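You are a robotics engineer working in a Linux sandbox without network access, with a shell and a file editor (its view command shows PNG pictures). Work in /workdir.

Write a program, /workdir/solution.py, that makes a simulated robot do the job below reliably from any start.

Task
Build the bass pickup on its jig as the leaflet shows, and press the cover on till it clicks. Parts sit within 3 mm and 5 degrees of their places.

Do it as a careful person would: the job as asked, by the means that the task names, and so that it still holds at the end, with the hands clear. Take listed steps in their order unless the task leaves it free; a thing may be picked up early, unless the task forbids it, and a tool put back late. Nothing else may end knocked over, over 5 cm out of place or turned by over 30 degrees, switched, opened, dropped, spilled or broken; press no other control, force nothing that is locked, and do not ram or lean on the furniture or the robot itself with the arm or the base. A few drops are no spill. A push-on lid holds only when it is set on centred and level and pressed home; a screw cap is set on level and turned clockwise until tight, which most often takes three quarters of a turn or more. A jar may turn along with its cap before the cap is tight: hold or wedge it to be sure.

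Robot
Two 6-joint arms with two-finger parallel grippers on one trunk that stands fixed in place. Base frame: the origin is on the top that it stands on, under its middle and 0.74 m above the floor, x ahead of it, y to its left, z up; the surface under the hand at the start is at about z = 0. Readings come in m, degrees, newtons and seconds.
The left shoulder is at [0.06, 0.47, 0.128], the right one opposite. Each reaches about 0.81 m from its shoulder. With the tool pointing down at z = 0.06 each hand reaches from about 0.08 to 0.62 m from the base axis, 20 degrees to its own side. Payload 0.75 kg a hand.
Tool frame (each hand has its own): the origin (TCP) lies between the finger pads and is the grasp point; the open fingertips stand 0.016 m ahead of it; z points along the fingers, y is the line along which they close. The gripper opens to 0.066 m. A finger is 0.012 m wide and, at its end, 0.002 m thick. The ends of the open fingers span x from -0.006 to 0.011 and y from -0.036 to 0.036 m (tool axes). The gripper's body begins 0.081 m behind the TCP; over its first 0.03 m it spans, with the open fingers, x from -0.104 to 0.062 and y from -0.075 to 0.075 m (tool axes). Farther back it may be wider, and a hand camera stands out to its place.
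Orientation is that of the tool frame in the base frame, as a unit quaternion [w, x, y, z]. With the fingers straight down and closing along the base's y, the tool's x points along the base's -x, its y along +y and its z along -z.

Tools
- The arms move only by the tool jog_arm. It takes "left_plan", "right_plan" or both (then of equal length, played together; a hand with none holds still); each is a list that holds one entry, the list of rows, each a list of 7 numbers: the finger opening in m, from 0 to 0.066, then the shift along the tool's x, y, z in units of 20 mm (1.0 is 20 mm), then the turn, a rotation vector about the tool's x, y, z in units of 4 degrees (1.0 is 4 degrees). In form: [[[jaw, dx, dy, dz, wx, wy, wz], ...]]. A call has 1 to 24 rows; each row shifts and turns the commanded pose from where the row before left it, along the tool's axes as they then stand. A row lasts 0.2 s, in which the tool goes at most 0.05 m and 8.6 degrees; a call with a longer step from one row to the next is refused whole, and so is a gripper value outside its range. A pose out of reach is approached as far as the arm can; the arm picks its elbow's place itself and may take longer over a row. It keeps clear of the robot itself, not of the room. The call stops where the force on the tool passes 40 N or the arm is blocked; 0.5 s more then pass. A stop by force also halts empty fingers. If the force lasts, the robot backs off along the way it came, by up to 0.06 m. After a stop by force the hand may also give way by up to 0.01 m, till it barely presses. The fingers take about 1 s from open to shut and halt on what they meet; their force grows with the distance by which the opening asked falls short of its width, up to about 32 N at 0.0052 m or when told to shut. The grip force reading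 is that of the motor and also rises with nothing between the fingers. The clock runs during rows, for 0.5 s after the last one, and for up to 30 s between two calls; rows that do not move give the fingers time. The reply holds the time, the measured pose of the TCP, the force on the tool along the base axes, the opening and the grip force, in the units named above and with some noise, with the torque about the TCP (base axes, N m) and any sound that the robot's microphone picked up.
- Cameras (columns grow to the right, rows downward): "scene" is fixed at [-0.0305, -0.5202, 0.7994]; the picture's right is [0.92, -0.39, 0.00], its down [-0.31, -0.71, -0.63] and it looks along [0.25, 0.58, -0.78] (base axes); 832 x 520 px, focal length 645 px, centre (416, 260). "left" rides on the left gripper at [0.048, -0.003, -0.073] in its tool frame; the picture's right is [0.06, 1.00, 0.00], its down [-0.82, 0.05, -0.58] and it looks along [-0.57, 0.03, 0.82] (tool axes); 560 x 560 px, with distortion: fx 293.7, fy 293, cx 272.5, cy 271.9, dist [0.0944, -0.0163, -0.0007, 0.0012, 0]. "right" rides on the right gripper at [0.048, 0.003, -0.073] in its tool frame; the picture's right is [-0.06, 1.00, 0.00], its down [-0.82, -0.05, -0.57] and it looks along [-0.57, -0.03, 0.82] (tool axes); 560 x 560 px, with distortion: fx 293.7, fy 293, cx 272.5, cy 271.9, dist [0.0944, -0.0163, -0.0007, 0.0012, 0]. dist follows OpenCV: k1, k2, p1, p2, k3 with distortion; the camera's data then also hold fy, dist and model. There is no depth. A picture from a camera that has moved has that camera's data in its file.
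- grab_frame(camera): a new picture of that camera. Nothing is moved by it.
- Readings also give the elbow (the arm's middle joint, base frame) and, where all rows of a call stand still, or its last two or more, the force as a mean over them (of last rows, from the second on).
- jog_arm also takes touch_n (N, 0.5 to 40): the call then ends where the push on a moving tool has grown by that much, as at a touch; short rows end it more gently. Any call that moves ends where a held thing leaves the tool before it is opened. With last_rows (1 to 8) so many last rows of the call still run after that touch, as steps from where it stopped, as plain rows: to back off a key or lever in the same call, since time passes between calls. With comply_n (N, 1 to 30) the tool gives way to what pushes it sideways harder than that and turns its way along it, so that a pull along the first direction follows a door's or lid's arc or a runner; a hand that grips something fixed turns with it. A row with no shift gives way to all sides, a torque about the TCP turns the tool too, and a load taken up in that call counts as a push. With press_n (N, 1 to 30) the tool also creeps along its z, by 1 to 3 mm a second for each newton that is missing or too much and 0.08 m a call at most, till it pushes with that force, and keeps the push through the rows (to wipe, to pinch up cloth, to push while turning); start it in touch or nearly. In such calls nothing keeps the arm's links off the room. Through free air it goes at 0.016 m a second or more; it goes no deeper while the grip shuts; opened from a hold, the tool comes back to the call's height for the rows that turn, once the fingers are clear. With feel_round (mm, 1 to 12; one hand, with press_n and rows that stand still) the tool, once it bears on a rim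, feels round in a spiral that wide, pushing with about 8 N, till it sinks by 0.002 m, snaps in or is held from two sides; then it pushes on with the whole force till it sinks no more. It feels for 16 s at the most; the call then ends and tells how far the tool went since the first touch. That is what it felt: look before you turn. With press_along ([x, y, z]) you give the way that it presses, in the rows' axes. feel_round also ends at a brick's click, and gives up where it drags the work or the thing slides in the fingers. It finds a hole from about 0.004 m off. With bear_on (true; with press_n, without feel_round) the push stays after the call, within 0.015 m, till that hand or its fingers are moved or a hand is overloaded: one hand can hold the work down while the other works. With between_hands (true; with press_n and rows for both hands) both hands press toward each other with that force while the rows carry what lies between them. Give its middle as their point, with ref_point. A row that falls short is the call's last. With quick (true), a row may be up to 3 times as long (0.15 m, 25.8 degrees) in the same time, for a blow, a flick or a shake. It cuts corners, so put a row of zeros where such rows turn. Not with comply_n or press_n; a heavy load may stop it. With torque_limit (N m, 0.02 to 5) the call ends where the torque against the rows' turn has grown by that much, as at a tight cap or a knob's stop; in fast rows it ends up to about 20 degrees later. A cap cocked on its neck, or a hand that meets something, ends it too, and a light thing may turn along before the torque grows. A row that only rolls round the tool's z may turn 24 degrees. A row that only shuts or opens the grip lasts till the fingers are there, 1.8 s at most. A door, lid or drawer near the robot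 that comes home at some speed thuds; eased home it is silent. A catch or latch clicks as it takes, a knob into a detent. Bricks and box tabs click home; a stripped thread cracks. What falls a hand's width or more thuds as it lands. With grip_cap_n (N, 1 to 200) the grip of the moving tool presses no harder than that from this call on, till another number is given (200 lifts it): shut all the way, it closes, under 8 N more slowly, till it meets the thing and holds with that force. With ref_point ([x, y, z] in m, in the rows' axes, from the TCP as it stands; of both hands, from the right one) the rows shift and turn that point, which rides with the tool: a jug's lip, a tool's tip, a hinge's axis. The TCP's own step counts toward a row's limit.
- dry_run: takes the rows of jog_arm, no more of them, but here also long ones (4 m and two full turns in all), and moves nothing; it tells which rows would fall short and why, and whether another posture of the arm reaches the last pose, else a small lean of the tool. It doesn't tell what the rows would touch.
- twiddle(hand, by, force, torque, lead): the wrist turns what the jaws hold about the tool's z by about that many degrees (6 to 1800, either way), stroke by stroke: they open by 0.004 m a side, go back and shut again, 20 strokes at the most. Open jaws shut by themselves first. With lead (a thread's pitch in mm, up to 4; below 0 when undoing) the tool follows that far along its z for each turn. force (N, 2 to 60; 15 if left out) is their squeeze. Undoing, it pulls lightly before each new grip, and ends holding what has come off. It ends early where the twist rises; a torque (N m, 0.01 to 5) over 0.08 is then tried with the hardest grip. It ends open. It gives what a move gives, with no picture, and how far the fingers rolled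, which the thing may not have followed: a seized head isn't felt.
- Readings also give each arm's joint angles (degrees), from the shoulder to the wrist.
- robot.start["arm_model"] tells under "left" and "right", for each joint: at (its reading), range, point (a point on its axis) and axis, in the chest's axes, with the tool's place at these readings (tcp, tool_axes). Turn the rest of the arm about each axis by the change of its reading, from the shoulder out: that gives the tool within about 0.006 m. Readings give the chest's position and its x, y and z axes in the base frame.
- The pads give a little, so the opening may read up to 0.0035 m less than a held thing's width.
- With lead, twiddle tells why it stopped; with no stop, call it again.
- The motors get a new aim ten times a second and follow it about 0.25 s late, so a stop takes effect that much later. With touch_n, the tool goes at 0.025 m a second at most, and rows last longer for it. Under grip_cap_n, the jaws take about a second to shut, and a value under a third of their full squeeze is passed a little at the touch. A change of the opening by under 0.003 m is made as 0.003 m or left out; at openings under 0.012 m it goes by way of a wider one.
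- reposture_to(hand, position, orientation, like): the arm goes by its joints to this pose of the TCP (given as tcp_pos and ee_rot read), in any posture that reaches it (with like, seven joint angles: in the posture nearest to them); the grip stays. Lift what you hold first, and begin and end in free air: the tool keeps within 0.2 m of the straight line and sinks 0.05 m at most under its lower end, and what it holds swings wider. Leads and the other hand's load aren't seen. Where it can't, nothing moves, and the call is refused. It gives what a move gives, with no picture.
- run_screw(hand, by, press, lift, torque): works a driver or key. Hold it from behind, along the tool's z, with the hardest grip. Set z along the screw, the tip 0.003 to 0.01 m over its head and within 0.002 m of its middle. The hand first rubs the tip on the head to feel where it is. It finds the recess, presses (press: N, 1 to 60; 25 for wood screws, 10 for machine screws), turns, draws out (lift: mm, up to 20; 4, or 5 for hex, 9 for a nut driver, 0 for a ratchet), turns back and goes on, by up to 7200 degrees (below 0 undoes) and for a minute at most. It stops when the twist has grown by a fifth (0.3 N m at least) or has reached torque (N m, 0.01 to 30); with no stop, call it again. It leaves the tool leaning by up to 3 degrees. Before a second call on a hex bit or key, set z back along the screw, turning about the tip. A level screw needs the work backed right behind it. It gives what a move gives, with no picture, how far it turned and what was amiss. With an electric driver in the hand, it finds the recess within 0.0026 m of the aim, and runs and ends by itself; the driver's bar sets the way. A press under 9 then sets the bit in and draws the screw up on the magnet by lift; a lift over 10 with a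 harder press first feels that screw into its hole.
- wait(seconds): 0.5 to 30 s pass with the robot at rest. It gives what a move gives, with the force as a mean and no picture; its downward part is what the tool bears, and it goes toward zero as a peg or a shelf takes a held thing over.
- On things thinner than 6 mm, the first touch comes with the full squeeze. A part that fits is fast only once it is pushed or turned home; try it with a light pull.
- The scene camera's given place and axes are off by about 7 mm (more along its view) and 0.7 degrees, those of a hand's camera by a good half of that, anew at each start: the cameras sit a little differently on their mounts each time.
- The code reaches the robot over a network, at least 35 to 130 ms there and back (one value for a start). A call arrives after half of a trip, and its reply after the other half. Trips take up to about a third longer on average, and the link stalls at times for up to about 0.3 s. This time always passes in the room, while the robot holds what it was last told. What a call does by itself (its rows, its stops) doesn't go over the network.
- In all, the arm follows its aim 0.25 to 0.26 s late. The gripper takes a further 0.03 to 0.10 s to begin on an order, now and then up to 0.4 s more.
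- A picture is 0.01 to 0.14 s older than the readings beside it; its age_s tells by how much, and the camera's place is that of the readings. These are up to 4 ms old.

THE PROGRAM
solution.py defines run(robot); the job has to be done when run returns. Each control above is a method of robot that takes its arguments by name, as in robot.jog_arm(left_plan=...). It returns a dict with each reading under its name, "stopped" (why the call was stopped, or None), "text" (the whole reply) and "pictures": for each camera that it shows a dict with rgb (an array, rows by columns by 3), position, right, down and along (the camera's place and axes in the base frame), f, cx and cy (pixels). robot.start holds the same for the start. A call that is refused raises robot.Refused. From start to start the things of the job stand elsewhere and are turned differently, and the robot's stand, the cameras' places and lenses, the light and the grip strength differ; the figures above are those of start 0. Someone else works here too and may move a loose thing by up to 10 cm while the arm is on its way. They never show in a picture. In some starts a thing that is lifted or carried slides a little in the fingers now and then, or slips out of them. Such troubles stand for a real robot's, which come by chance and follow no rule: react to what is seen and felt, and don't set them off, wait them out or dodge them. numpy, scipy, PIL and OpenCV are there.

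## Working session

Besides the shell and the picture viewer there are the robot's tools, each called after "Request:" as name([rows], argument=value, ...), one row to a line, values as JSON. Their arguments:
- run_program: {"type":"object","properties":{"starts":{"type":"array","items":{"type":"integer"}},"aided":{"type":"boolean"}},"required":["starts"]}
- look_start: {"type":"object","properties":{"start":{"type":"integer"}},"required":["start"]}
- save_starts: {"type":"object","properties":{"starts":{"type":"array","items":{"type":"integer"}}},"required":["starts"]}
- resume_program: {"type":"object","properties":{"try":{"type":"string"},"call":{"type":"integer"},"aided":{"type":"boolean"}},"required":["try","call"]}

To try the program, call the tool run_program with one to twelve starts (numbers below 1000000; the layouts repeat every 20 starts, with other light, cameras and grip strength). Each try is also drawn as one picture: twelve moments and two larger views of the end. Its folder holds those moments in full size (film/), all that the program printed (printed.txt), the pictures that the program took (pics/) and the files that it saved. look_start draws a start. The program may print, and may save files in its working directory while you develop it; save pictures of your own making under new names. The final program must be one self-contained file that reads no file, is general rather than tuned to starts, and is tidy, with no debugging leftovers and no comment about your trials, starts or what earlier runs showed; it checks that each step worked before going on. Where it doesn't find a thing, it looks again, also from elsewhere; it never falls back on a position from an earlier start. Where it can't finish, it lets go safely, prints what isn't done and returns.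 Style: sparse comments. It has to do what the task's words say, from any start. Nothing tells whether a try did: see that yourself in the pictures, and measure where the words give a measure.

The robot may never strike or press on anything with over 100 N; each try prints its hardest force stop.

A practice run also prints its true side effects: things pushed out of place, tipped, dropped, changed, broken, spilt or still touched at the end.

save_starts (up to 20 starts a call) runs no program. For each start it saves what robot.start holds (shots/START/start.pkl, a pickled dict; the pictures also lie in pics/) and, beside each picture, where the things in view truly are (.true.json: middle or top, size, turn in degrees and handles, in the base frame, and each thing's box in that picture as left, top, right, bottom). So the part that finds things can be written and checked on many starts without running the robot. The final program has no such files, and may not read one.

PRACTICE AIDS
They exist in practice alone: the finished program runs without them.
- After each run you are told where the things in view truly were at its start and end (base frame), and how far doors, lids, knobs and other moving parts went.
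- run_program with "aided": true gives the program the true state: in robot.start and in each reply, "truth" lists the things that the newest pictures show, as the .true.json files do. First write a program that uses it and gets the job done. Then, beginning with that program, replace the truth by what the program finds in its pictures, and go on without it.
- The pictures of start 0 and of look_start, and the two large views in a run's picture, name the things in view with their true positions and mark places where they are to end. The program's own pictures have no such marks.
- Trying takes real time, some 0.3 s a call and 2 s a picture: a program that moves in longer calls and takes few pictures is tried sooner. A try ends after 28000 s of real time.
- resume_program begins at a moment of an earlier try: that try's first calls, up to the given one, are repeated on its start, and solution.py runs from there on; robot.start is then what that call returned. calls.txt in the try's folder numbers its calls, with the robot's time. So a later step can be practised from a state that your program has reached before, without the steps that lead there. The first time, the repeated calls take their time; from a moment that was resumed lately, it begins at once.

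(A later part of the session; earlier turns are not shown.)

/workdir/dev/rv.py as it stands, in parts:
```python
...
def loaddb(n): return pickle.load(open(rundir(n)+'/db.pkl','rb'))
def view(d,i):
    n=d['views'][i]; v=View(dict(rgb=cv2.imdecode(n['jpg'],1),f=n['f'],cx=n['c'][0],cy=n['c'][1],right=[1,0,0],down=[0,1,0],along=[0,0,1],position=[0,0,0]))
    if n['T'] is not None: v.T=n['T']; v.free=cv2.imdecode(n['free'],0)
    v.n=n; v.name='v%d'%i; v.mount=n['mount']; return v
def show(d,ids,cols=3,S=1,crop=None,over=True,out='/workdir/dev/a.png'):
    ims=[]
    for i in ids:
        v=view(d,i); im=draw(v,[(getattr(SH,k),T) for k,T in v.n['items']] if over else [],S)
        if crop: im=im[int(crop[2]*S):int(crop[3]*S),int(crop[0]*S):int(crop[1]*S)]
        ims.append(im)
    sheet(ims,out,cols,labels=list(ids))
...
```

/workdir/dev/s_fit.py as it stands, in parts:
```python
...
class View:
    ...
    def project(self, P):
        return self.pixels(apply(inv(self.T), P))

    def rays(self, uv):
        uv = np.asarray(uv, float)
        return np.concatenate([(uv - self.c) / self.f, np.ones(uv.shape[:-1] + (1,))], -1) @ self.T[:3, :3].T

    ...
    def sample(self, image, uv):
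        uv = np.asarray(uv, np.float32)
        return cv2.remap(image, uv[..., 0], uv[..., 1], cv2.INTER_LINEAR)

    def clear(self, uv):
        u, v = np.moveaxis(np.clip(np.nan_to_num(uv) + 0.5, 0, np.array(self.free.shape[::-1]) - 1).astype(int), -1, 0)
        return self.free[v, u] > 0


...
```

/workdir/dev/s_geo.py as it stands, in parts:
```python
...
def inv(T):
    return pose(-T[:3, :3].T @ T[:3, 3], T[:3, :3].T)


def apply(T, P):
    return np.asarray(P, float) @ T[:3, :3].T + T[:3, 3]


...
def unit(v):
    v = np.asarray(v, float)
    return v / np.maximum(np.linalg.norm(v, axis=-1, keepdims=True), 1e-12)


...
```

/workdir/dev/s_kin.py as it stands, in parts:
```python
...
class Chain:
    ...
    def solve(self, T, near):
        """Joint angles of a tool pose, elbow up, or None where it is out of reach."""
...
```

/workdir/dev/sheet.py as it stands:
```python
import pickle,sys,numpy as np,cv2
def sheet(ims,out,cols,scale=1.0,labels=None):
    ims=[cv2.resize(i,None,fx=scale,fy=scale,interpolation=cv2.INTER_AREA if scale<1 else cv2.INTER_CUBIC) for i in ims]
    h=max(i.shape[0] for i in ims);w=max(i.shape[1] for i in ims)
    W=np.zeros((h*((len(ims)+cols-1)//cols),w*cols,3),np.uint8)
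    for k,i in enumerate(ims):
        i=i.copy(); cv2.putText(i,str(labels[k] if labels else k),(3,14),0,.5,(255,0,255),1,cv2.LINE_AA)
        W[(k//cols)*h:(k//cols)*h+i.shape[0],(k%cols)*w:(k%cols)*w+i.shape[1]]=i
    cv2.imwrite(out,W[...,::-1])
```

Request:
run_program(starts=[100,101,102,103,106,107,108,110])

```text
start 100: the program ran to its end; ended at 499 s after 363 calls; force stops 0; side effects: none; picture: runs/029_start100/film.png
truly, at the start (base frame, m): pickup baseplate middle [0.206, 0.21, 0.027], turned -90.0 degrees; bar magnet middle [0.281, 0.21, 0.023], turned -90.0 degrees; pickup coil middle [0.376, -0.058, 0.019], turned 179.0 degrees; pickup coil middle [0.378, 0.072, 0.019], turned 76.0 degrees; pole piece middle [0.122, -0.152, 0.01], turned -112.0 degrees; pole piece middle [0.163, -0.157, 0.023], turned 127.0 degrees; pole piece middle [0.268, 0.121, 0.023], turned -24.0 degrees; pole piece middle [0.151, -0.263, 0.01], turned 145.0 degrees; pole piece middle [0.141, 0.128, 0.01], turned -85.0 degrees; pole piece middle [0.137, -0.205, 0.01], turned -171.0 degrees; pole piece middle [0.277, -0.137, 0.023], turned 17.0 degrees; pole piece middle [0.144, -0.237, 0.01], turned 33.0 degrees; pickup cover middle [0.345, -0.233, 0.023], turned -2.0 degrees; pickup jig middle [0.251, 0.005, 0.026], turned -90.0 degrees; pickup work board middle [0.276, 0.005, 0.011], turned -90.0 degrees; bass pickup leaflet middle [0.537, 0.02, 0.133], turned -89.0 degrees
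truly, at the end (base frame, m): pickup baseplate middle [0.251, 0.006, 0.037], turned -90.0 degrees; pickup coil middle [0.263, 0.005, 0.044], turned -90.0 degrees; pickup coil middle [0.24, 0.006, 0.044], turned 90.0 degrees; pole piece middle [0.262, 0.015, 0.043], turned 163.0 degrees; pole piece middle [0.263, -0.004, 0.043], turned 136.0 degrees; pole piece middle [0.24, 0.015, 0.043], turned -35.0 degrees; pole piece middle [0.24, -0.004, 0.043], turned -152.0 degrees; pole piece middle [0.239, 0.034, 0.043], turned -112.0 degrees; pole piece middle [0.263, 0.034, 0.043], turned -147.0 degrees; pole piece middle [0.263, -0.023, 0.043], turned 40.0 degrees; pole piece middle [0.24, -0.023, 0.043], turned 81.0 degrees; pickup cover middle [0.251, 0.006, 0.042], turned 90.0 degrees; flannel middle [0.365, 0.433, 0.02], its own corners [[0.36, 0.536, 0.001], [0.299, 0.426, 0.002], [0.37, 0.309, 0.014], [0.435, 0.53, 0.001]], 30% lying open; art brush middle [0.629, -0.61, 0.125], turned 5.0 degrees; sanding block middle [0.626, -0.445, 0.015], turned -15.0 degrees; art brush middle [0.636, -0.62, 0.126], turned 9.0 degrees
The pickup is built and its cover has clicked on.

start 101: the program ran to its end; ended at 547 s after 379 calls; force stops 0; side effects: none; picture: runs/029_start101/film.png
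truly, at the start (base frame, m): pickup baseplate middle [0.206, 0.21, 0.027], turned -90.0 degrees; bar magnet middle [0.281, 0.21, 0.023], turned -90.0 degrees; pickup coil middle [0.378, -0.069, 0.019], turned 56.0 degrees; pickup coil middle [0.318, 0.115, 0.019], turned -163.0 degrees; pole piece middle [0.179, -0.18, 0.023], turned 19.0 degrees; pole piece middle [0.28, -0.149, 0.023], turned -108.0 degrees; pole piece middle [0.128, -0.143, 0.01], turned -53.0 degrees; pole piece middle [0.286, -0.264, 0.023], turned 149.0 degrees; pole piece middle [0.224, 0.129, 0.023], turned 64.0 degrees; pole piece middle [0.277, -0.098, 0.023], turned 80.0 degrees; pole piece middle [0.153, 0.109, 0.01], turned -26.0 degrees; pole piece middle [0.144, -0.262, 0.01], turned 129.0 degrees; pickup cover middle [0.364, -0.201, 0.023], turned -36.0 degrees; pickup jig middle [0.251, 0.005, 0.026], turned -90.0 degrees; pickup work board middle [0.276, 0.005, 0.011], turned -90.0 degrees; bass pickup leaflet middle [0.536, 0.005, 0.133], turned -90.0 degrees
truly, at the end (base frame, m): pickup baseplate middle [0.252, 0.006, 0.037], turned -90.0 degrees; pickup coil middle [0.263, 0.006, 0.044], turned 90.0 degrees; pickup coil middle [0.24, 0.006, 0.044], turned 90.0 degrees; pole piece middle [0.263, 0.015, 0.043], turned 39.0 degrees; pole piece middle [0.263, -0.003, 0.043], turned -72.0 degrees; pole piece middle [0.24, -0.023, 0.043], turned -91.0 degrees; pole piece middle [0.263, 0.034, 0.043], turned -150.0 degrees; pole piece middle [0.24, 0.015, 0.043], turned 53.0 degrees; pole piece middle [0.263, -0.023, 0.043], turned 102.0 degrees; pole piece middle [0.24, 0.034, 0.043], turned 1.0 degrees; pole piece middle [0.24, -0.004, 0.043], turned -178.0 degrees; pickup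 cover middle [0.252, 0.006, 0.042], turned 90.0 degrees; flannel middle [0.365, 0.433, 0.02], its own corners [[0.36, 0.536, 0.001], [0.299, 0.426, 0.002], [0.37, 0.309, 0.014], [0.435, 0.53, 0.001]], 30% lying open; art brush middle [0.629, -0.61, 0.125], turned 5.0 degrees; sanding block middle [0.626, -0.445, 0.015], turned -15.0 degrees; art brush middle [0.636, -0.62, 0.126], turned 9.0 degrees
The pickup is built and its cover has clicked on.

start 102: the program ran to its end; ended at 631 s after 423 calls; force stops 0; side effects: none; picture: runs/029_start102/film.png
truly, at the start (base frame, m): pickup baseplate middle [0.206, 0.21, 0.027], turned -90.0 degrees; bar magnet middle [0.281, 0.21, 0.023], turned -90.0 degrees; pickup coil middle [0.361, 0.208, 0.019], turned -55.0 degrees; pickup coil middle [0.372, -0.022, 0.019], turned -120.0 degrees; pole piece middle [0.272, -0.141, 0.023], turned 40.0 degrees; pole piece middle [0.111, -0.142, 0.01], turned -17.0 degrees; pole piece middle [0.127, 0.129, 0.01], turned -39.0 degrees; pole piece middle [0.345, -0.286, 0.005], turned -1.0 degrees; pole piece middle [0.165, -0.118, 0.023], turned 69.0 degrees; pole piece middle [0.253, -0.091, 0.023], turned -89.0 degrees; pole piece middle [0.187, -0.083, 0.023], turned 47.0 degrees; pole piece middle [0.275, -0.263, 0.023], turned -95.0 degrees; pickup cover middle [0.354, -0.196, 0.023], turned 117.0 degrees; pickup jig middle [0.251, 0.005, 0.026], turned -90.0 degrees; pickup work board middle [0.276, 0.005, 0.011], turned -90.0 degrees; bass pickup leaflet middle [0.527, 0.027, 0.133], turned -93.0 degrees
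truly, at the end (base frame, m): pickup baseplate middle [0.252, 0.006, 0.037], turned -90.0 degrees; pickup coil middle [0.24, 0.006, 0.044], turned -90.0 degrees; pickup coil middle [0.263, 0.006, 0.044], turned 90.0 degrees; pole piece middle [0.263, -0.023, 0.043], turned 80.0 degrees; pole piece middle [0.24, -0.004, 0.043], turned -58.0 degrees; pole piece middle [0.24, 0.016, 0.043], turned 12.0 degrees; pole piece middle [0.24, 0.035, 0.043], turned -133.0 degrees; pole piece middle [0.263, 0.034, 0.043], turned 92.0 degrees; pole piece middle [0.263, -0.004, 0.043], turned -74.0 degrees; pole piece middle [0.263, 0.016, 0.043], turned 62.0 degrees; pole piece middle [0.24, -0.022, 0.043], turned -34.0 degrees; pickup cover middle [0.252, 0.006, 0.042], turned 90.0 degrees; flannel middle [0.365, 0.433, 0.02], its own corners [[0.36, 0.536, 0.001], [0.299, 0.426, 0.002], [0.37, 0.309, 0.014], [0.435, 0.53, 0.001]], 30% lying open; sanding block middle [0.626, -0.445, 0.015], turned -15.0 degrees; tall glass middle [0.614, -0.624, 0.075], turned -90.0 degrees
The pickup is built and its cover has clicked on.

start 103: the program ran to its end; ended at 647 s after 466 calls; force stops 0; side effects: none; picture: runs/029_start103/film.png
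truly, at the start (base frame, m): pickup baseplate middle [0.206, 0.21, 0.027], turned -90.0 degrees; bar magnet middle [0.281, 0.21, 0.023], turned -90.0 degrees; pickup coil middle [0.339, 0.136, 0.019], turned 127.0 degrees; pickup coil middle [0.376, 0.011, 0.019], turned -63.0 degrees; pole piece middle [0.182, 0.076, 0.023], turned 37.0 degrees; pole piece middle [0.257, -0.091, 0.023], turned 144.0 degrees; pole piece middle [0.115, -0.105, 0.01], turned -15.0 degrees; pole piece middle [0.224, -0.285, 0.005], turned 180.0 degrees; pole piece middle [0.198, -0.092, 0.023], turned -149.0 degrees; pole piece middle [0.15, -0.139, 0.005], turned -91.0 degrees; pole piece middle [0.164, -0.183, 0.023], turned 23.0 degrees; pole piece middle [0.275, -0.281, 0.01], turned 14.0 degrees; pickup cover middle [0.328, -0.228, 0.023], turned 179.0 degrees; pickup jig middle [0.251, 0.005, 0.026], turned -90.0 degrees; pickup work board middle [0.276, 0.005, 0.011], turned -90.0 degrees; bass pickup leaflet middle [0.529, -0.056, 0.133], turned -89.0 degrees
truly, at the end (base frame, m): pickup baseplate middle [0.251, 0.006, 0.037], turned -90.0 degrees; bar magnet middle [0.251, 0.006, 0.035], turned -90.0 degrees; pickup coil middle [0.24, 0.006, 0.044], turned 90.0 degrees; pickup coil middle [0.263, 0.006, 0.044], turned -90.0 degrees; pole piece middle [0.263, -0.022, 0.043], turned 40.0 degrees; pole piece middle [0.263, -0.004, 0.043], turned 138.0 degrees; pole piece middle [0.239, -0.004, 0.043], turned -91.0 degrees; pole piece middle [0.239, 0.015, 0.043], turned -115.0 degrees; pole piece middle [0.263, 0.015, 0.043], turned -135.0 degrees; pole piece middle [0.239, 0.034, 0.043], turned 150.0 degrees; pole piece middle [0.263, 0.035, 0.043], turned 48.0 degrees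; pole piece middle [0.239, -0.023, 0.043], turned 75.0 degrees; pickup cover middle [0.251, 0.006, 0.042], turned -90.0 degrees; flannel middle [0.365, 0.433, 0.02], its own corners [[0.36, 0.536, 0.001], [0.299, 0.426, 0.002], [0.37, 0.309, 0.014], [0.435, 0.53, 0.001]], 30% lying open; art brush middle [0.629, -0.61, 0.125], turned 5.0 degrees; sanding block middle [0.626, -0.445, 0.015], turned -15.0 degrees
The pickup is built and its cover has clicked on.

start 106: the program ran to its end; ended at 1604 s after 940 calls; force stops 0; side effects: none; picture: runs/029_start106/film.png
truly, at the start (base frame, m): pickup baseplate middle [0.206, 0.11, 0.027], turned -90.0 degrees; bar magnet middle [0.281, 0.11, 0.023], turned -90.0 degrees; pickup coil middle [0.354, 0.12, 0.019], turned -90.0 degrees; pickup coil middle [0.378, 0.011, 0.019], turned -108.0 degrees; pole piece middle [0.241, -0.199, 0.023], turned -28.0 degrees; pole piece middle [0.117, -0.272, 0.01], turned 94.0 degrees; pole piece middle [0.196, -0.207, 0.023], turned 66.0 degrees; pole piece middle [0.14, -0.378, 0.01], turned -82.0 degrees; pole piece middle [0.143, -0.249, 0.01], turned -54.0 degrees; pole piece middle [0.174, -0.249, 0.023], turned 134.0 degrees; pole piece middle [0.152, -0.29, 0.01], turned 148.0 degrees; pole piece middle [0.402, -0.346, 0.005], turned -88.0 degrees; pickup cover middle [0.351, -0.272, 0.023], turned 38.0 degrees; flannel middle [0.365, 0.333, 0.02], its own corners [[0.36, 0.436, 0.001], [0.299, 0.326, 0.002], [0.37, 0.209, 0.014], [0.435, 0.43, 0.001]], 30% lying open; glue bottle middle [0.636, 0.635, 0.088], turned -70.0 degrees; bass pickup leaflet middle [0.531, -0.126, 0.133], turned -85.0 degrees
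truly, at the end (base frame, m): pickup baseplate middle [0.25, -0.095, 0.037], turned -90.0 degrees; pickup coil middle [0.262, -0.095, 0.044], turned -90.0 degrees; pickup coil middle [0.239, -0.095, 0.044], turned -90.0 degrees; pole piece middle [0.239, -0.104, 0.043], turned 105.0 degrees; pole piece middle [0.14, -0.378, 0.01], turned -82.0 degrees; pole piece middle [0.262, -0.085, 0.043], turned 148.0 degrees; pickup cover middle [0.351, -0.272, 0.023], turned 38.0 degrees; flannel middle [0.365, 0.333, 0.02], its own corners [[0.36, 0.436, 0.001], [0.299, 0.326, 0.002], [0.37, 0.209, 0.014], [0.435, 0.43, 0.001]], 30% lying open; bass pickup leaflet middle [0.531, -0.126, 0.133], turned -85.0 degrees; sanding block middle [0.626, -0.545, 0.015], turned -15.0 degrees; pickup work board middle [0.276, -0.095, 0.011], turned -90.0 degrees; pickup jig middle [0.251, -0.095, 0.026], turned -90.0 degrees; art brush middle [0.629, -0.71, 0.125], turned 5.0 degrees; art brush middle [0.636, -0.72, 0.126], turned 9.0 degrees
Not done: 1 of 8 pole not in place, 1 of 1 cover not in place, cover not clicked on

start 107: the program ran to its end; ended at 509 s after 355 calls; force stops 0; side effects: none; picture: runs/029_start107/film.png
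truly, at the start (base frame, m): pickup baseplate middle [0.206, 0.21, 0.027], turned -90.0 degrees; bar magnet middle [0.281, 0.21, 0.023], turned -90.0 degrees; pickup coil middle [0.387, 0.261, 0.019], turned 40.0 degrees; pickup coil middle [0.367, -0.148, 0.019], turned 117.0 degrees; pole piece middle [0.175, -0.111, 0.023], turned 95.0 degrees; pole piece middle [0.165, -0.136, 0.023], turned -13.0 degrees; pole piece middle [0.259, 0.106, 0.023], turned -97.0 degrees; pole piece middle [0.401, -0.212, 0.005], turned -89.0 degrees; pole piece middle [0.28, -0.173, 0.023], turned -65.0 degrees; pole piece middle [0.139, -0.191, 0.01], turned 159.0 degrees; pole piece middle [0.164, -0.266, 0.023], turned 22.0 degrees; pickup cover middle [0.314, -0.295, 0.019], turned 127.0 degrees; pickup jig middle [0.251, 0.005, 0.026], turned -90.0 degrees; bass pickup leaflet middle [0.525, -0.006, 0.133], turned -91.0 degrees; pickup work board middle [0.276, 0.005, 0.011], turned -90.0 degrees; sanding block middle [0.626, -0.445, 0.015], turned -15.0 degrees
truly, at the end (base frame, m): pickup baseplate middle [0.25, 0.005, 0.037], turned -90.0 degrees; pickup coil middle [0.239, 0.005, 0.044], turned -90.0 degrees; pickup coil middle [0.262, 0.005, 0.044], turned 90.0 degrees; pole piece middle [0.262, -0.005, 0.043], turned 106.0 degrees; pole piece middle [0.262, 0.014, 0.043], turned 4.0 degrees; pole piece middle [0.239, -0.005, 0.043], turned -119.0 degrees; pole piece middle [0.36, -0.228, 0.018], turned -149.0 degrees; pole piece middle [0.262, -0.024, 0.043], turned -43.0 degrees; pole piece middle [0.239, 0.014, 0.043], turned 29.0 degrees; pole piece middle [0.262, 0.034, 0.043], turned -173.0 degrees; pole piece middle [0.239, -0.024, 0.043], turned 61.0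 degrees; pickup cover middle [0.314, -0.296, 0.019], turned 127.0 degrees; flannel middle [0.365, 0.433, 0.02], its own corners [[0.36, 0.536, 0.001], [0.299, 0.426, 0.002], [0.37, 0.309, 0.014], [0.435, 0.53, 0.001]], 30% lying open; art brush middle [0.629, -0.61, 0.125], turned 5.0 degrees; sanding block middle [0.626, -0.445, 0.015], turned -15.0 degrees; art brush middle [0.636, -0.62, 0.126], turned 9.0 degrees
Not done: 1 of 8 pole not in place, 1 of 1 cover not in place, cover not clicked on

start 108: the program ran to its end; ended at 628 s after 427 calls; force stops 0; side effects: none; picture: runs/029_start108/film.png
truly, at the start (base frame, m): pickup baseplate middle [0.156, 0.21, 0.027], turned -90.0 degrees; bar magnet middle [0.231, 0.21, 0.023], turned -90.0 degrees; pickup coil middle [0.299, 0.022, 0.019], turned 43.0 degrees; pickup coil middle [0.315, -0.106, 0.019], turned -5.0 degrees; pole piece middle [0.071, -0.108, 0.01], turned -156.0 degrees; pole piece middle [0.099, -0.167, 0.01], turned -122.0 degrees; pole piece middle [0.16, -0.089, 0.023], turned -145.0 degrees; pole piece middle [0.12, -0.244, 0.023], turned -15.0 degrees; pole piece middle [0.096, -0.192, 0.01], turned -106.0 degrees; pole piece middle [0.127, -0.14, 0.023], turned 72.0 degrees; pole piece middle [0.134, -0.036, 0.023], turned -49.0 degrees; pole piece middle [0.096, -0.262, 0.01], turned -1.0 degrees; pickup cover middle [0.279, -0.226, 0.023], turned -26.0 degrees; pickup jig middle [0.201, 0.005, 0.026], turned -90.0 degrees; pickup work board middle [0.226, 0.005, 0.011], turned -90.0 degrees; bass pickup leaflet middle [0.481, 0.004, 0.133], turned -88.0 degrees
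truly, at the end (base frame, m): pickup baseplate middle [0.201, 0.006, 0.037], turned -90.0 degrees; bar magnet middle [0.201, 0.005, 0.035], turned -89.0 degrees; pickup coil middle [0.19, 0.006, 0.044], turned 90.0 degrees; pickup coil middle [0.213, 0.006, 0.044], turned 90.0 degrees; pole piece middle [0.189, 0.034, 0.043], turned 134.0 degrees; pole piece middle [0.19, -0.023, 0.043], turned 142.0 degrees; pole piece middle [0.213, -0.023, 0.043], turned -178.0 degrees; pole piece middle [0.212, 0.034, 0.043], turned -46.0 degrees; pole piece middle [0.19, -0.004, 0.043], turned 175.0 degrees; pole piece middle [0.213, -0.004, 0.043], turned 5.0 degrees; pole piece middle [0.213, 0.015, 0.043], turned -115.0 degrees; pole piece middle [0.19, 0.015, 0.043], turned -62.0 degrees; pickup cover middle [0.201, 0.006, 0.042], turned 90.0 degrees; flannel middle [0.315, 0.433, 0.02], its own corners [[0.31, 0.536, 0.001], [0.249, 0.426, 0.002], [0.32, 0.309, 0.014], [0.385, 0.53, 0.001]], 30% lying open; art brush middle [0.579, -0.61, 0.125], turned 5.0 degrees; sanding block middle [0.576, -0.445, 0.015], turned -15.0 degrees
The pickup is built and its cover has clicked on.

start 110: the program ran to its end; ended at 753 s after 462 calls; force stops 0; side effects: none; picture: runs/029_start110/film.png
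truly, at the start (base frame, m): pickup baseplate middle [0.206, 0.21, 0.027], turned -90.0 degrees; bar magnet middle [0.281, 0.21, 0.023], turned -90.0 degrees; pickup coil middle [0.404, 0.159, 0.006], turned -90.0 degrees; pickup coil middle [0.336, -0.134, 0.019], turned -168.0 degrees; pole piece middle [0.27, -0.202, 0.023], turned -94.0 degrees; pole piece middle [0.269, -0.113, 0.023], turned -67.0 degrees; pole piece middle [0.139, -0.164, 0.01], turned 64.0 degrees; pole piece middle [0.151, -0.217, 0.005], turned 86.0 degrees; pole piece middle [0.149, -0.128, 0.01], turned 142.0 degrees; pole piece middle [0.179, -0.131, 0.023], turned -49.0 degrees; pole piece middle [0.129, -0.201, 0.01], turned -147.0 degrees; pole piece middle [0.147, -0.262, 0.01], turned -76.0 degrees; pickup cover middle [0.27, -0.289, 0.018], turned -6.0 degrees; pickup jig middle [0.251, 0.005, 0.026], turned -90.0 degrees; pickup work board middle [0.276, 0.005, 0.011], turned -90.0 degrees; bass pickup leaflet middle [0.534, -0.032, 0.133], turned -91.0 degrees
truly, at the end (base frame, m): pickup baseplate middle [0.251, 0.006, 0.037], turned -90.0 degrees; bar magnet middle [0.251, 0.005, 0.035], turned -90.0 degrees; pickup coil middle [0.263, 0.006, 0.044], turned -90.0 degrees; pickup coil middle [0.24, 0.006, 0.044], turned -90.0 degrees; pole piece middle [0.263, -0.004, 0.043], turned -67.0 degrees; pole piece middle [0.263, -0.023, 0.043], turned -73.0 degrees; pole piece middle [0.24, -0.023, 0.043], turned 90.0 degrees; pole piece middle [0.239, 0.034, 0.043], turned -87.0 degrees; pole piece middle [0.263, 0.015, 0.043], turned -40.0 degrees; pole piece middle [0.24, -0.004, 0.043], turned -123.0 degrees; pole piece middle [0.24, 0.015, 0.043], turned -41.0 degrees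; pickup cover middle [0.251, 0.006, 0.042], turned 90.0 degrees; flannel middle [0.365, 0.433, 0.02], its own corners [[0.36, 0.536, 0.001], [0.299, 0.426, 0.002], [0.37, 0.309, 0.014], [0.435, 0.53, 0.001]], 30% lying open; sanding block middle [0.626, -0.445, 0.015], turned -15.0 degrees; tall glass middle [0.614, -0.624, 0.075], turned -90.0 degrees
The pickup is built and its cover has clicked on.
```

```bash
cd /workdir/dev; ./trb 29 | grep -v "press \|REAL" | cut -c1-110 | head -90; ./lg 29_107 s 400 | tail -22 | cut -c1-300
```

```text
== 100
== 101
== 102
 580.6   before release False [ 0.08  0.08 16.5   0.07  0.39 -0.06] [16.45 16.55]
== 103
== 106
 562.7 TROUBLE no pole is to be found
 676.2 TROUBLE the pole is not where it should be
 760.5 TROUBLE no pole is to be found
 836.9 TROUBLE no pole is to be found
 916.0 TROUBLE no pole is to be found
 994.3 TROUBLE no pole is to be found
1071.2 TROUBLE no pole is to be found
1150.5 TROUBLE no pole is to be found
1249.7 TROUBLE the pole is not where it should be
1352.8 TROUBLE the pole is not where it should be
1426.3 TROUBLE no pole is to be found
1506.3 TROUBLE no pole is to be found
1584.0 TROUBLE no pole is to be found
== 107
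 491.5 TROUBLE the pole can't be set down as it is held
 491.5 TROUBLE the pole can't be set down as it is held
 491.5 TROUBLE the pole can't be set down as it is held
 491.5 TROUBLE the pole can't be set down as it is held
 491.5 TROUBLE the pole can't be set down as it is held
 491.5 TROUBLE the pole can't be set down as it is held
 491.5 TROUBLE the pole can't be set down as it is held
 491.5 TROUBLE the pole can't be set down as it is held
 491.5 TROUBLE the pole can't be set down as it is held
 491.5 TROUBLE the pole can't be set down as it is held
 491.5 TROUBLE the pole can't be set down as it is held
 491.5 TROUBLE the pole can't be set down as it is held
 491.5 TROUBLE the pole can't be set down as it is held
== 108
 414.3   before release False [-1.07  0.79 11.52  2.72 -0.36  0.26] [11.52 11.53]
== 110
 248.6   hooked [-0.63  0.25 -0.66  0.16  0.01 -0.05] [ 9.   -0.03  0.  ]
 195.9 PLAN 4 pole [  29.15 -178.24   23.05] right 0.27 to [ 11.53 -28.5   32.9 ] hold [ 0.  0. 30.]
 227.6 PLAN 5 pole [ -76.06 -116.37   22.87] right 0.29 to [11.53 -9.5  32.9 ] hold [ 0.  0. 45.]
 263.6 PLAN 6 pole [ -86.24 -141.29   22.92] right 0.29 to [11.53  9.5  32.9 ] hold [ 0.  0. 45.]
 300.8 PLAN 7 pole [-111.92 -196.52    9.96] right 0.29 to [11.53 28.5  32.9 ] hold [ 0.  0. 45.]
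 334.0 PLAN 8 pole [ -87.26 -271.09   22.89] right 0.25 to [-11.53 -28.5   32.9 ] hold [ 0.  0. 45.]
 366.1 PLAN 9 pole [  8.16 101.5   22.89] left 0.53 to [-11.53  -9.5   32.9 ] hold [ -0.   0. -60.]
 399.3 PLAN 10 pole [-143.78 -168.44   10.06] right 1.90 to [-11.53   9.5   32.9 ] hold [ 18.82  10.87 118.84]
 449.5 PLAN 11 pole [ 151.13 -217.19    4.52] right 8.39 to [ 113.71 -237.76   33.41] hold [-92.79  92.79 -50.38]
 491.5 TROUBLE the pole can't be set down as it is held
 491.5 TROUBLE the pole can't be set down as it is held
 491.5 TROUBLE the pole can't be set down as it is held
 491.5 TROUBLE the pole can't be set down as it is held
 491.5 TROUBLE the pole can't be set down as it is held
 491.5 TROUBLE the pole can't be set down as it is held
 491.5 TROUBLE the pole can't be set down as it is held
 491.5 TROUBLE the pole can't be set down as it is held
 491.5 TROUBLE the pole can't be set down as it is held
 491.5 TROUBLE the pole can't be set down as it is held
 491.5 TROUBLE the pole can't be set down as it is held
 491.5 TROUBLE the pole can't be set down as it is held
 491.5 TROUBLE the pole can't be set down as it is held
 509.0 REAL 1018 {'reposture_to': 2, 'jog_arm': 750, 'grab_frame': 164} cpu 69
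```

```bash
cd /workdir/dev && ./lg 29_107 449 510 settle; ./lg 29_106 s 700 | grep -v "PLAN [0-9] " | head -14 | cut -c1-600; ./lg 29_106 s 300 | tail -32 | grep -v "no pole" | cut -c1-200
```

```text
 449.5   look right v93 0.74 362 [-0.11  0.53  0.63  0.09  0.17  0.09]
 449.5   inspect pole 0.68 44 [-0.19  1.03 -1.21  0.73  0.88 -0.02] [0.68 0.66 0.32 0.18 0.19 0.2  0.18]
 449.5 PLAN 11 pole [ 151.13 -217.19    4.52] right 8.39 to [ 113.71 -237.76   33.41] hold [-92.79  92.79 -50.38]
 461.8   look right v94 0.64 60 [-1.55  1.24 -0.83  0.03  0.13  0.23]
 461.8   see pole 0.59 33 [ 0.82 -2.14 -0.    0.01 -0.    5.27]
 464.9   look right v95 0.00 52 [-0.  0.  0. -0.  0.  0.]
 464.9   see pole 0.67 43 [ 5.04 -1.55 -0.12 -0.02  0.17  2.2 ]
 472.6   grip pole 7.80 [2.99 1.41 0.65]
 472.6   look right v96 0.00 46 [ 0.  0.  0. -0.  0.  0.]
 472.6   held pole 0.37 0.37 82 [ 0.14  0.15 -0.11  0.92  0.24  0.61]
 481.6   grip pole 8.10 [2.27 1.94 0.8 ]
 481.6   look right v97 0.00 44 [-0.  0.  0.  0.  0.  0.]
 481.6   held pole 0.38 0.38 82 [-0.02 -0.27 -0.9  -0.09  2.93 -0.06]
 491.5   look right v98 0.91 60 [-1.8  -1.19 -3.33 -0.46  0.1   0.29]
 491.5   held pole 0.43 0.67 83 [  4.54   0.06   0.79  -0.1  -15.96  -0.12]
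 491.5 TROUBLE the pole can't be set down as it is held
 491.5   look right v99 0.91 61 [-1.72 -0.71 -3.04 -0.35  0.14  0.2 ]
 491.5   held pole 0.68 0.68 83 [ 0.02 -0.   -0.09 -0.02  0.38 -0.03]
 491.5 TROUBLE the pole can't be set down as it is held
 491.5   look right v100 0.91 59 [-1.65 -0.3  -2.71 -0.26  0.17  0.12]
 491.5   held pole 0.68 0.68 83 [ 0.01 -0.01 -0.08 -0.05  0.37 -0.07]
 491.5 TROUBLE the pole can't be set down as it is held
 491.5   look right v101 0.91 59 [-1.59 -0.   -2.41 -0.19  0.19  0.07]
 491.5   held pole 0.67 0.67 83 [ 0.02 -0.01 -0.09 -0.04  0.41 -0.06]
 491.5 TROUBLE the pole can't be set down as it is held
 491.5   look right v102 0.90 59 [-1.47  0.15 -2.12 -0.14  0.2   0.04]
 491.5   held pole 0.68 0.68 83 [ 0.01 -0.02 -0.1  -0.05  0.43 -0.08]
 491.5 TROUBLE the pole can't be set down as it is held
 491.5   look right v103 0.90 59 [-1.36  0.21 -1.89 -0.11  0.2   0.01]
 491.5   held pole 0.68 0.68 83 [ 0.02 -0.01 -0.11 -0.08  0.45 -0.12]
 491.5 TROUBLE the pole can't be set down as it is held
 491.5   look right v104 0.90 59 [-1.24  0.22 -1.68 -0.09  0.19 -0.01]
 491.5   held pole 0.69 0.69 83 [ 0.01 -0.01 -0.09 -0.05  0.38 -0.07]
 491.5 TROUBLE the pole can't be set down as it is held
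 491.5   look right v105 0.90 59 [-1.14  0.21 -1.53 -0.08  0.18 -0.01]
 491.5   held pole 0.68 0.68 83 [ 0.03 -0.   -0.13 -0.01  0.38 -0.01]
 491.5 TROUBLE the pole can't be set down as it is held
 491.5   look right v106 0.91 59 [-1.06  0.17 -1.43 -0.08  0.17 -0.02]
 491.5   held pole 0.68 0.68 83 [ 0.03 -0.02 -0.15 -0.09  0.45 -0.13]
 491.5 TROUBLE the pole can't be set down as it is held
 491.5   look right v107 0.91 59 [-0.96  0.16 -1.33 -0.07  0.16 -0.02]
 491.5   held pole 0.68 0.68 83 [ 0.03 -0.01 -0.14 -0.07  0.43 -0.11]
 491.5 TROUBLE the pole can't be set down as it is held
 491.5   look right v108 0.92 59 [-0.85  0.13 -1.21 -0.06  0.14 -0.02]
 491.5   held pole 0.68 0.68 83 [ 0.04 -0.01 -0.16 -0.03  0.46 -0.05]
 491.5 TROUBLE the pole can't be set down as it is held
 491.5   look right v109 0.92 59 [-0.79  0.09 -1.14 -0.06  0.14 -0.03]
 491.5   held pole 0.68 0.68 83 [ 0.03 -0.   -0.16 -0.04  0.46 -0.06]
 491.5 TROUBLE the pole can't be set down as it is held
 491.5   look right v110 0.92 59 [-0.77  0.08 -1.11 -0.05  0.14 -0.03]
 491.5   held pole 0.68 0.68 83 [ 0.02 -0.02 -0.12 -0.07  0.42 -0.11]
 491.5 TROUBLE the pole can't be set down as it is held
 491.5   look right v111 0.92 59 [-0.76  0.07 -1.08 -0.05  0.14 -0.03]
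 491.5   held pole 0.68 0.68 83 [-0.   -0.01 -0.06 -0.01  0.37 -0.02]
 509.0 REAL 1018 {'reposture_to': 2, 'jog_arm': 750, 'grab_frame': 164} cpu 69
  41.8 STOCK [('baseplate', [-45, 205, 24], '', 0.76), ('magnet', [31, 205, 23], '', 0.61), ('coil', [104, 215, 19], '', 0.88), ('coil', [128, 106, 20], '', 0.88), ('pole', [-99, -195, 10], '', 0.81), ('cover', [100, -177, 24], '', 0.79), ('pole', [-108, -154, 10], '', 0.78), ('pole', [-10, -104, 23], '', 0.77), ('pole', [-134, -177, 10], '', 0.77), ('pole', [-77, -154, 23], '', 0.76), ('pole', [-55, -113, 23], '', 0.73), ('pole', [151, -252, 5], 'lying', 0.66)]
 400.5 PLAN 10 pole [ 150.98 -251.8     4.91] right 0.88 to [  50.   -148.66   17.75] hold [-75.86  75.86 -64.79]
 437.1 PLAN 10 pole [  54.18 -140.68   17.81] right 4.77 to [ 76.29 -22.24  14.09] hold [-55.85  55.85 -76.87]
 470.4 PLAN 10 pole [ 78.64 -21.74  23.09] right 0.27 to [-11.53   9.5   32.9 ] hold [ 0.  0. 30.]
 562.7 STOCK [('cover', [100, -177, 23], '', 0.81)]
 562.7 TROUBLE no pole is to be found
 641.4 STOCK [('cover', [100, -177, 23], '', 0.81), ('pole', [113, 418, 5], 'lying', 0.51)]
 641.4 PLAN 11 pole [112.97 417.93   4.75] left 5.04 to [ 73.71 237.76  33.41] hold [-82.32 -82.32  59.81]
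 676.2 TROUBLE the pole is not where it should be
 692.1 STOCK [('cover', [100, -177, 23], '', 0.81)]
 760.5 STOCK [('cover', [100, -177, 23], '', 0.85)]
 760.5 TROUBLE no pole is to be found
 836.9 STOCK [('cover', [100, -177, 23], '', 0.88)]
 836.9 TROUBLE no pole is to be found
 641.4 STOCK [('cover', [100, -177, 23], '', 0.81), ('pole', [113, 418, 5], 'lying', 0.51)]
 641.4 PLAN 11 pole [112.97 417.93   4.75] left 5.04 to [ 73.71 237.76  33.41] hold [-82.32 -82.32  59.81]
 676.2 TROUBLE the pole is not where it should be
 692.1 STOCK [('cover', [100, -177, 23], '', 0.81)]
 760.5 STOCK [('cover', [100, -177, 23], '', 0.85)]
 836.9 STOCK [('cover', [100, -177, 23], '', 0.88)]
 916.0 STOCK [('cover', [100, -177, 23], '', 0.83)]
 994.3 STOCK [('cover', [100, -177, 24], '', 0.8)]
1071.2 STOCK [('cover', [100, -177, 23], '', 0.81)]
1150.5 STOCK [('cover', [100, -177, 24], '', 0.84)]
1225.5 STOCK [('cover', [100, -177, 24], '', 0.86), ('pole', [-9, -136, 31], '', 0.54)]
1225.5 PLAN 11 pole [  -9.45 -136.2    30.54] right 0.27 to [-11.53  28.5   32.9 ] hold [ 0.  0. 30.]
1249.7 TROUBLE the pole is not where it should be
1262.9 STOCK [('cover', [100, -177, 24], '', 0.86)]
1329.5 STOCK [('cover', [100, -177, 23], '', 0.82), ('pole', [86, 401, 10], '', 0.56)]
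1329.5 PLAN 11 pole [ 86.48 401.3    9.99] left 0.74 to [-11.53  28.5   32.9 ] hold [ -1.18   8.95 -14.97]
1352.8 TROUBLE the pole is not where it should be
1365.1 STOCK [('cover', [100, -177, 23], '', 0.82)]
1426.3 STOCK [('cover', [100, -177, 23], '', 0.84)]
1506.3 STOCK [('cover', [100, -177, 24], '', 0.86)]
1584.0 STOCK [('cover', [100, -177, 24], '', 0.8)]
1603.7 REAL 2877 {'reposture_to': 2, 'jog_arm': 2015, 'grab_frame': 460} cpu 378
```

```bash
cd /workdir/dev && python rv.py 29_107 94 95 96 97 98 c=3 s=0.8 && cp a.png b.png; python - <<'EOF'
from rv import *
d=loaddb('29_106')
P=np.array([-111,-283,20.])
c=[]
for i,n in enumerate(d['views']):
    if n['T'] is None: continue
    v=view(d,i); uv=v.project(P)
    if v.clear(uv) and apply(inv(v.T),P)[2]>10: c.append((round(np.linalg.norm(v.T[:3,3]-P)),i,np.round(uv)))
    if i>140: break
c.sort(key=lambda x:x[0]); print(c[:10])
show(d,[x[1] for x in c[:4]],2,1.0,over=False)
EOF
```

```text
[(160, 71, array([ 67., 182.])), (238, 109, array([218.,  43.])), (238, 140, array([296.,  62.])), (239, 6, array([348.,  83.])), (241, 111, array([331.,  21.])), (255, 114, array([127.,  70.])), (282, 108, array([28., 34.])), (389, 20, array([165., 384.])), (400, 42, array([158., 364.])), (418, 27, array([293., 380.]))]
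```

View /workdir/dev/b.png

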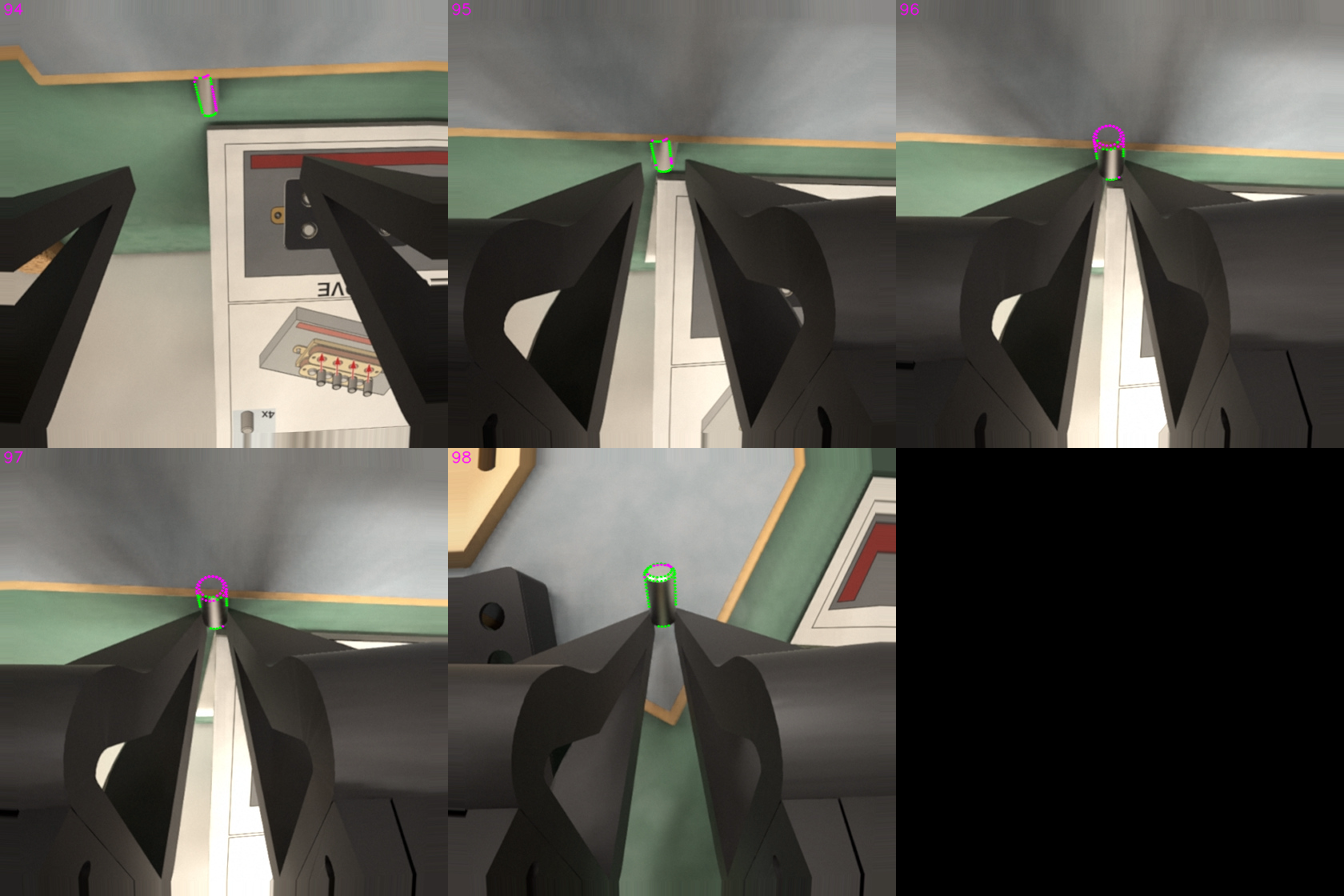

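View /workdir/dev/a.png

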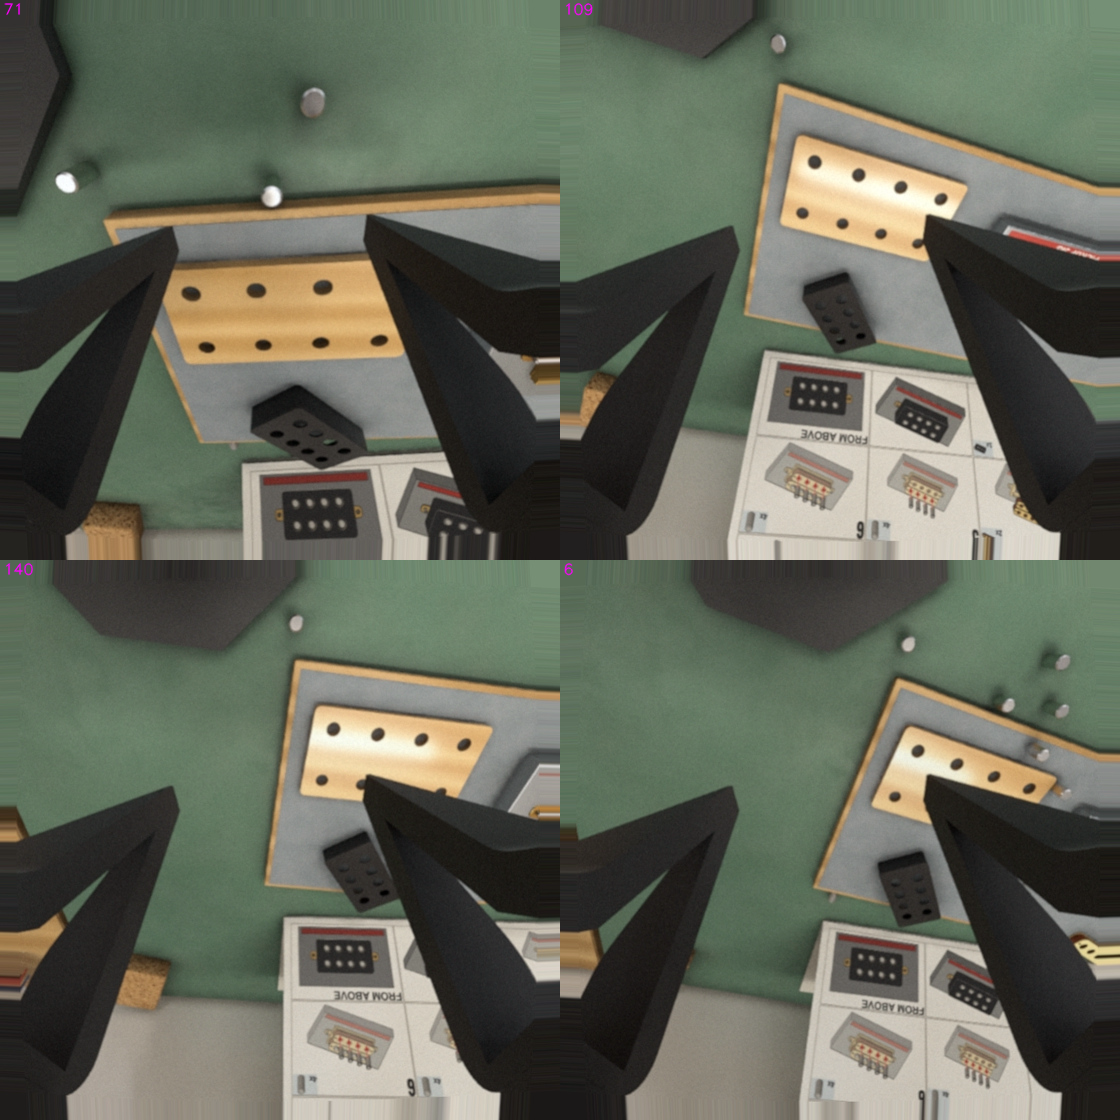

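```bash
cd /workdir/dev && python - <<'EOF'
from rv import *
d=loaddb('29_106')
j=np.array([251,-95,0.])
def tri(obs):
    A=np.zeros((3,3)); b=np.zeros(3)
    for i,uv in obs:
        v=view(d,i); r=unit(v.rays(np.array(uv,float))); M=np.eye(3)-np.outer(r,r); A+=M; b+=M@v.T[:3,3]
    return np.linalg.solve(A,b)+j
print(tri([(71,(72,77)),(109,(195,12)),(140,(300,14)),(6,(388,19))]))
print(tri([(71,(18,215)),(109,(145,58)),(140,(226,91)),(6,(263,93))]))
print(tri([(140,(101,75)),(6,(147,50))]))
ims=[]
for i in (6,140,109,71):
    v=view(d,i)
    X,Y=np.meshgrid(np.arange(-20,200,.7),np.arange(-590,-330,.7),indexing='ij')
    P=np.dstack([X,Y,np.full_like(X,18)])-j
    uv=v.project(P.reshape(-1,3)).reshape(X.shape+(2,))
    im=v.sample(v.rgb,uv); im[~v.clear(uv)]=255
    for r in (100,105): cv2.circle(im,(int((-470+590)/.7),int((60+20)/.7)),int(r/.7),(255,0,0),1)
    ims.append(im)
cv2.imwrite('a.png',np.hstack(ims)[...,::-1])
EOF
```

```text
[ 112.38 -377.21   12.9 ]
[ 163.09 -429.36   -2.54]
[ 163.06 -510.67   13.1 ]
```

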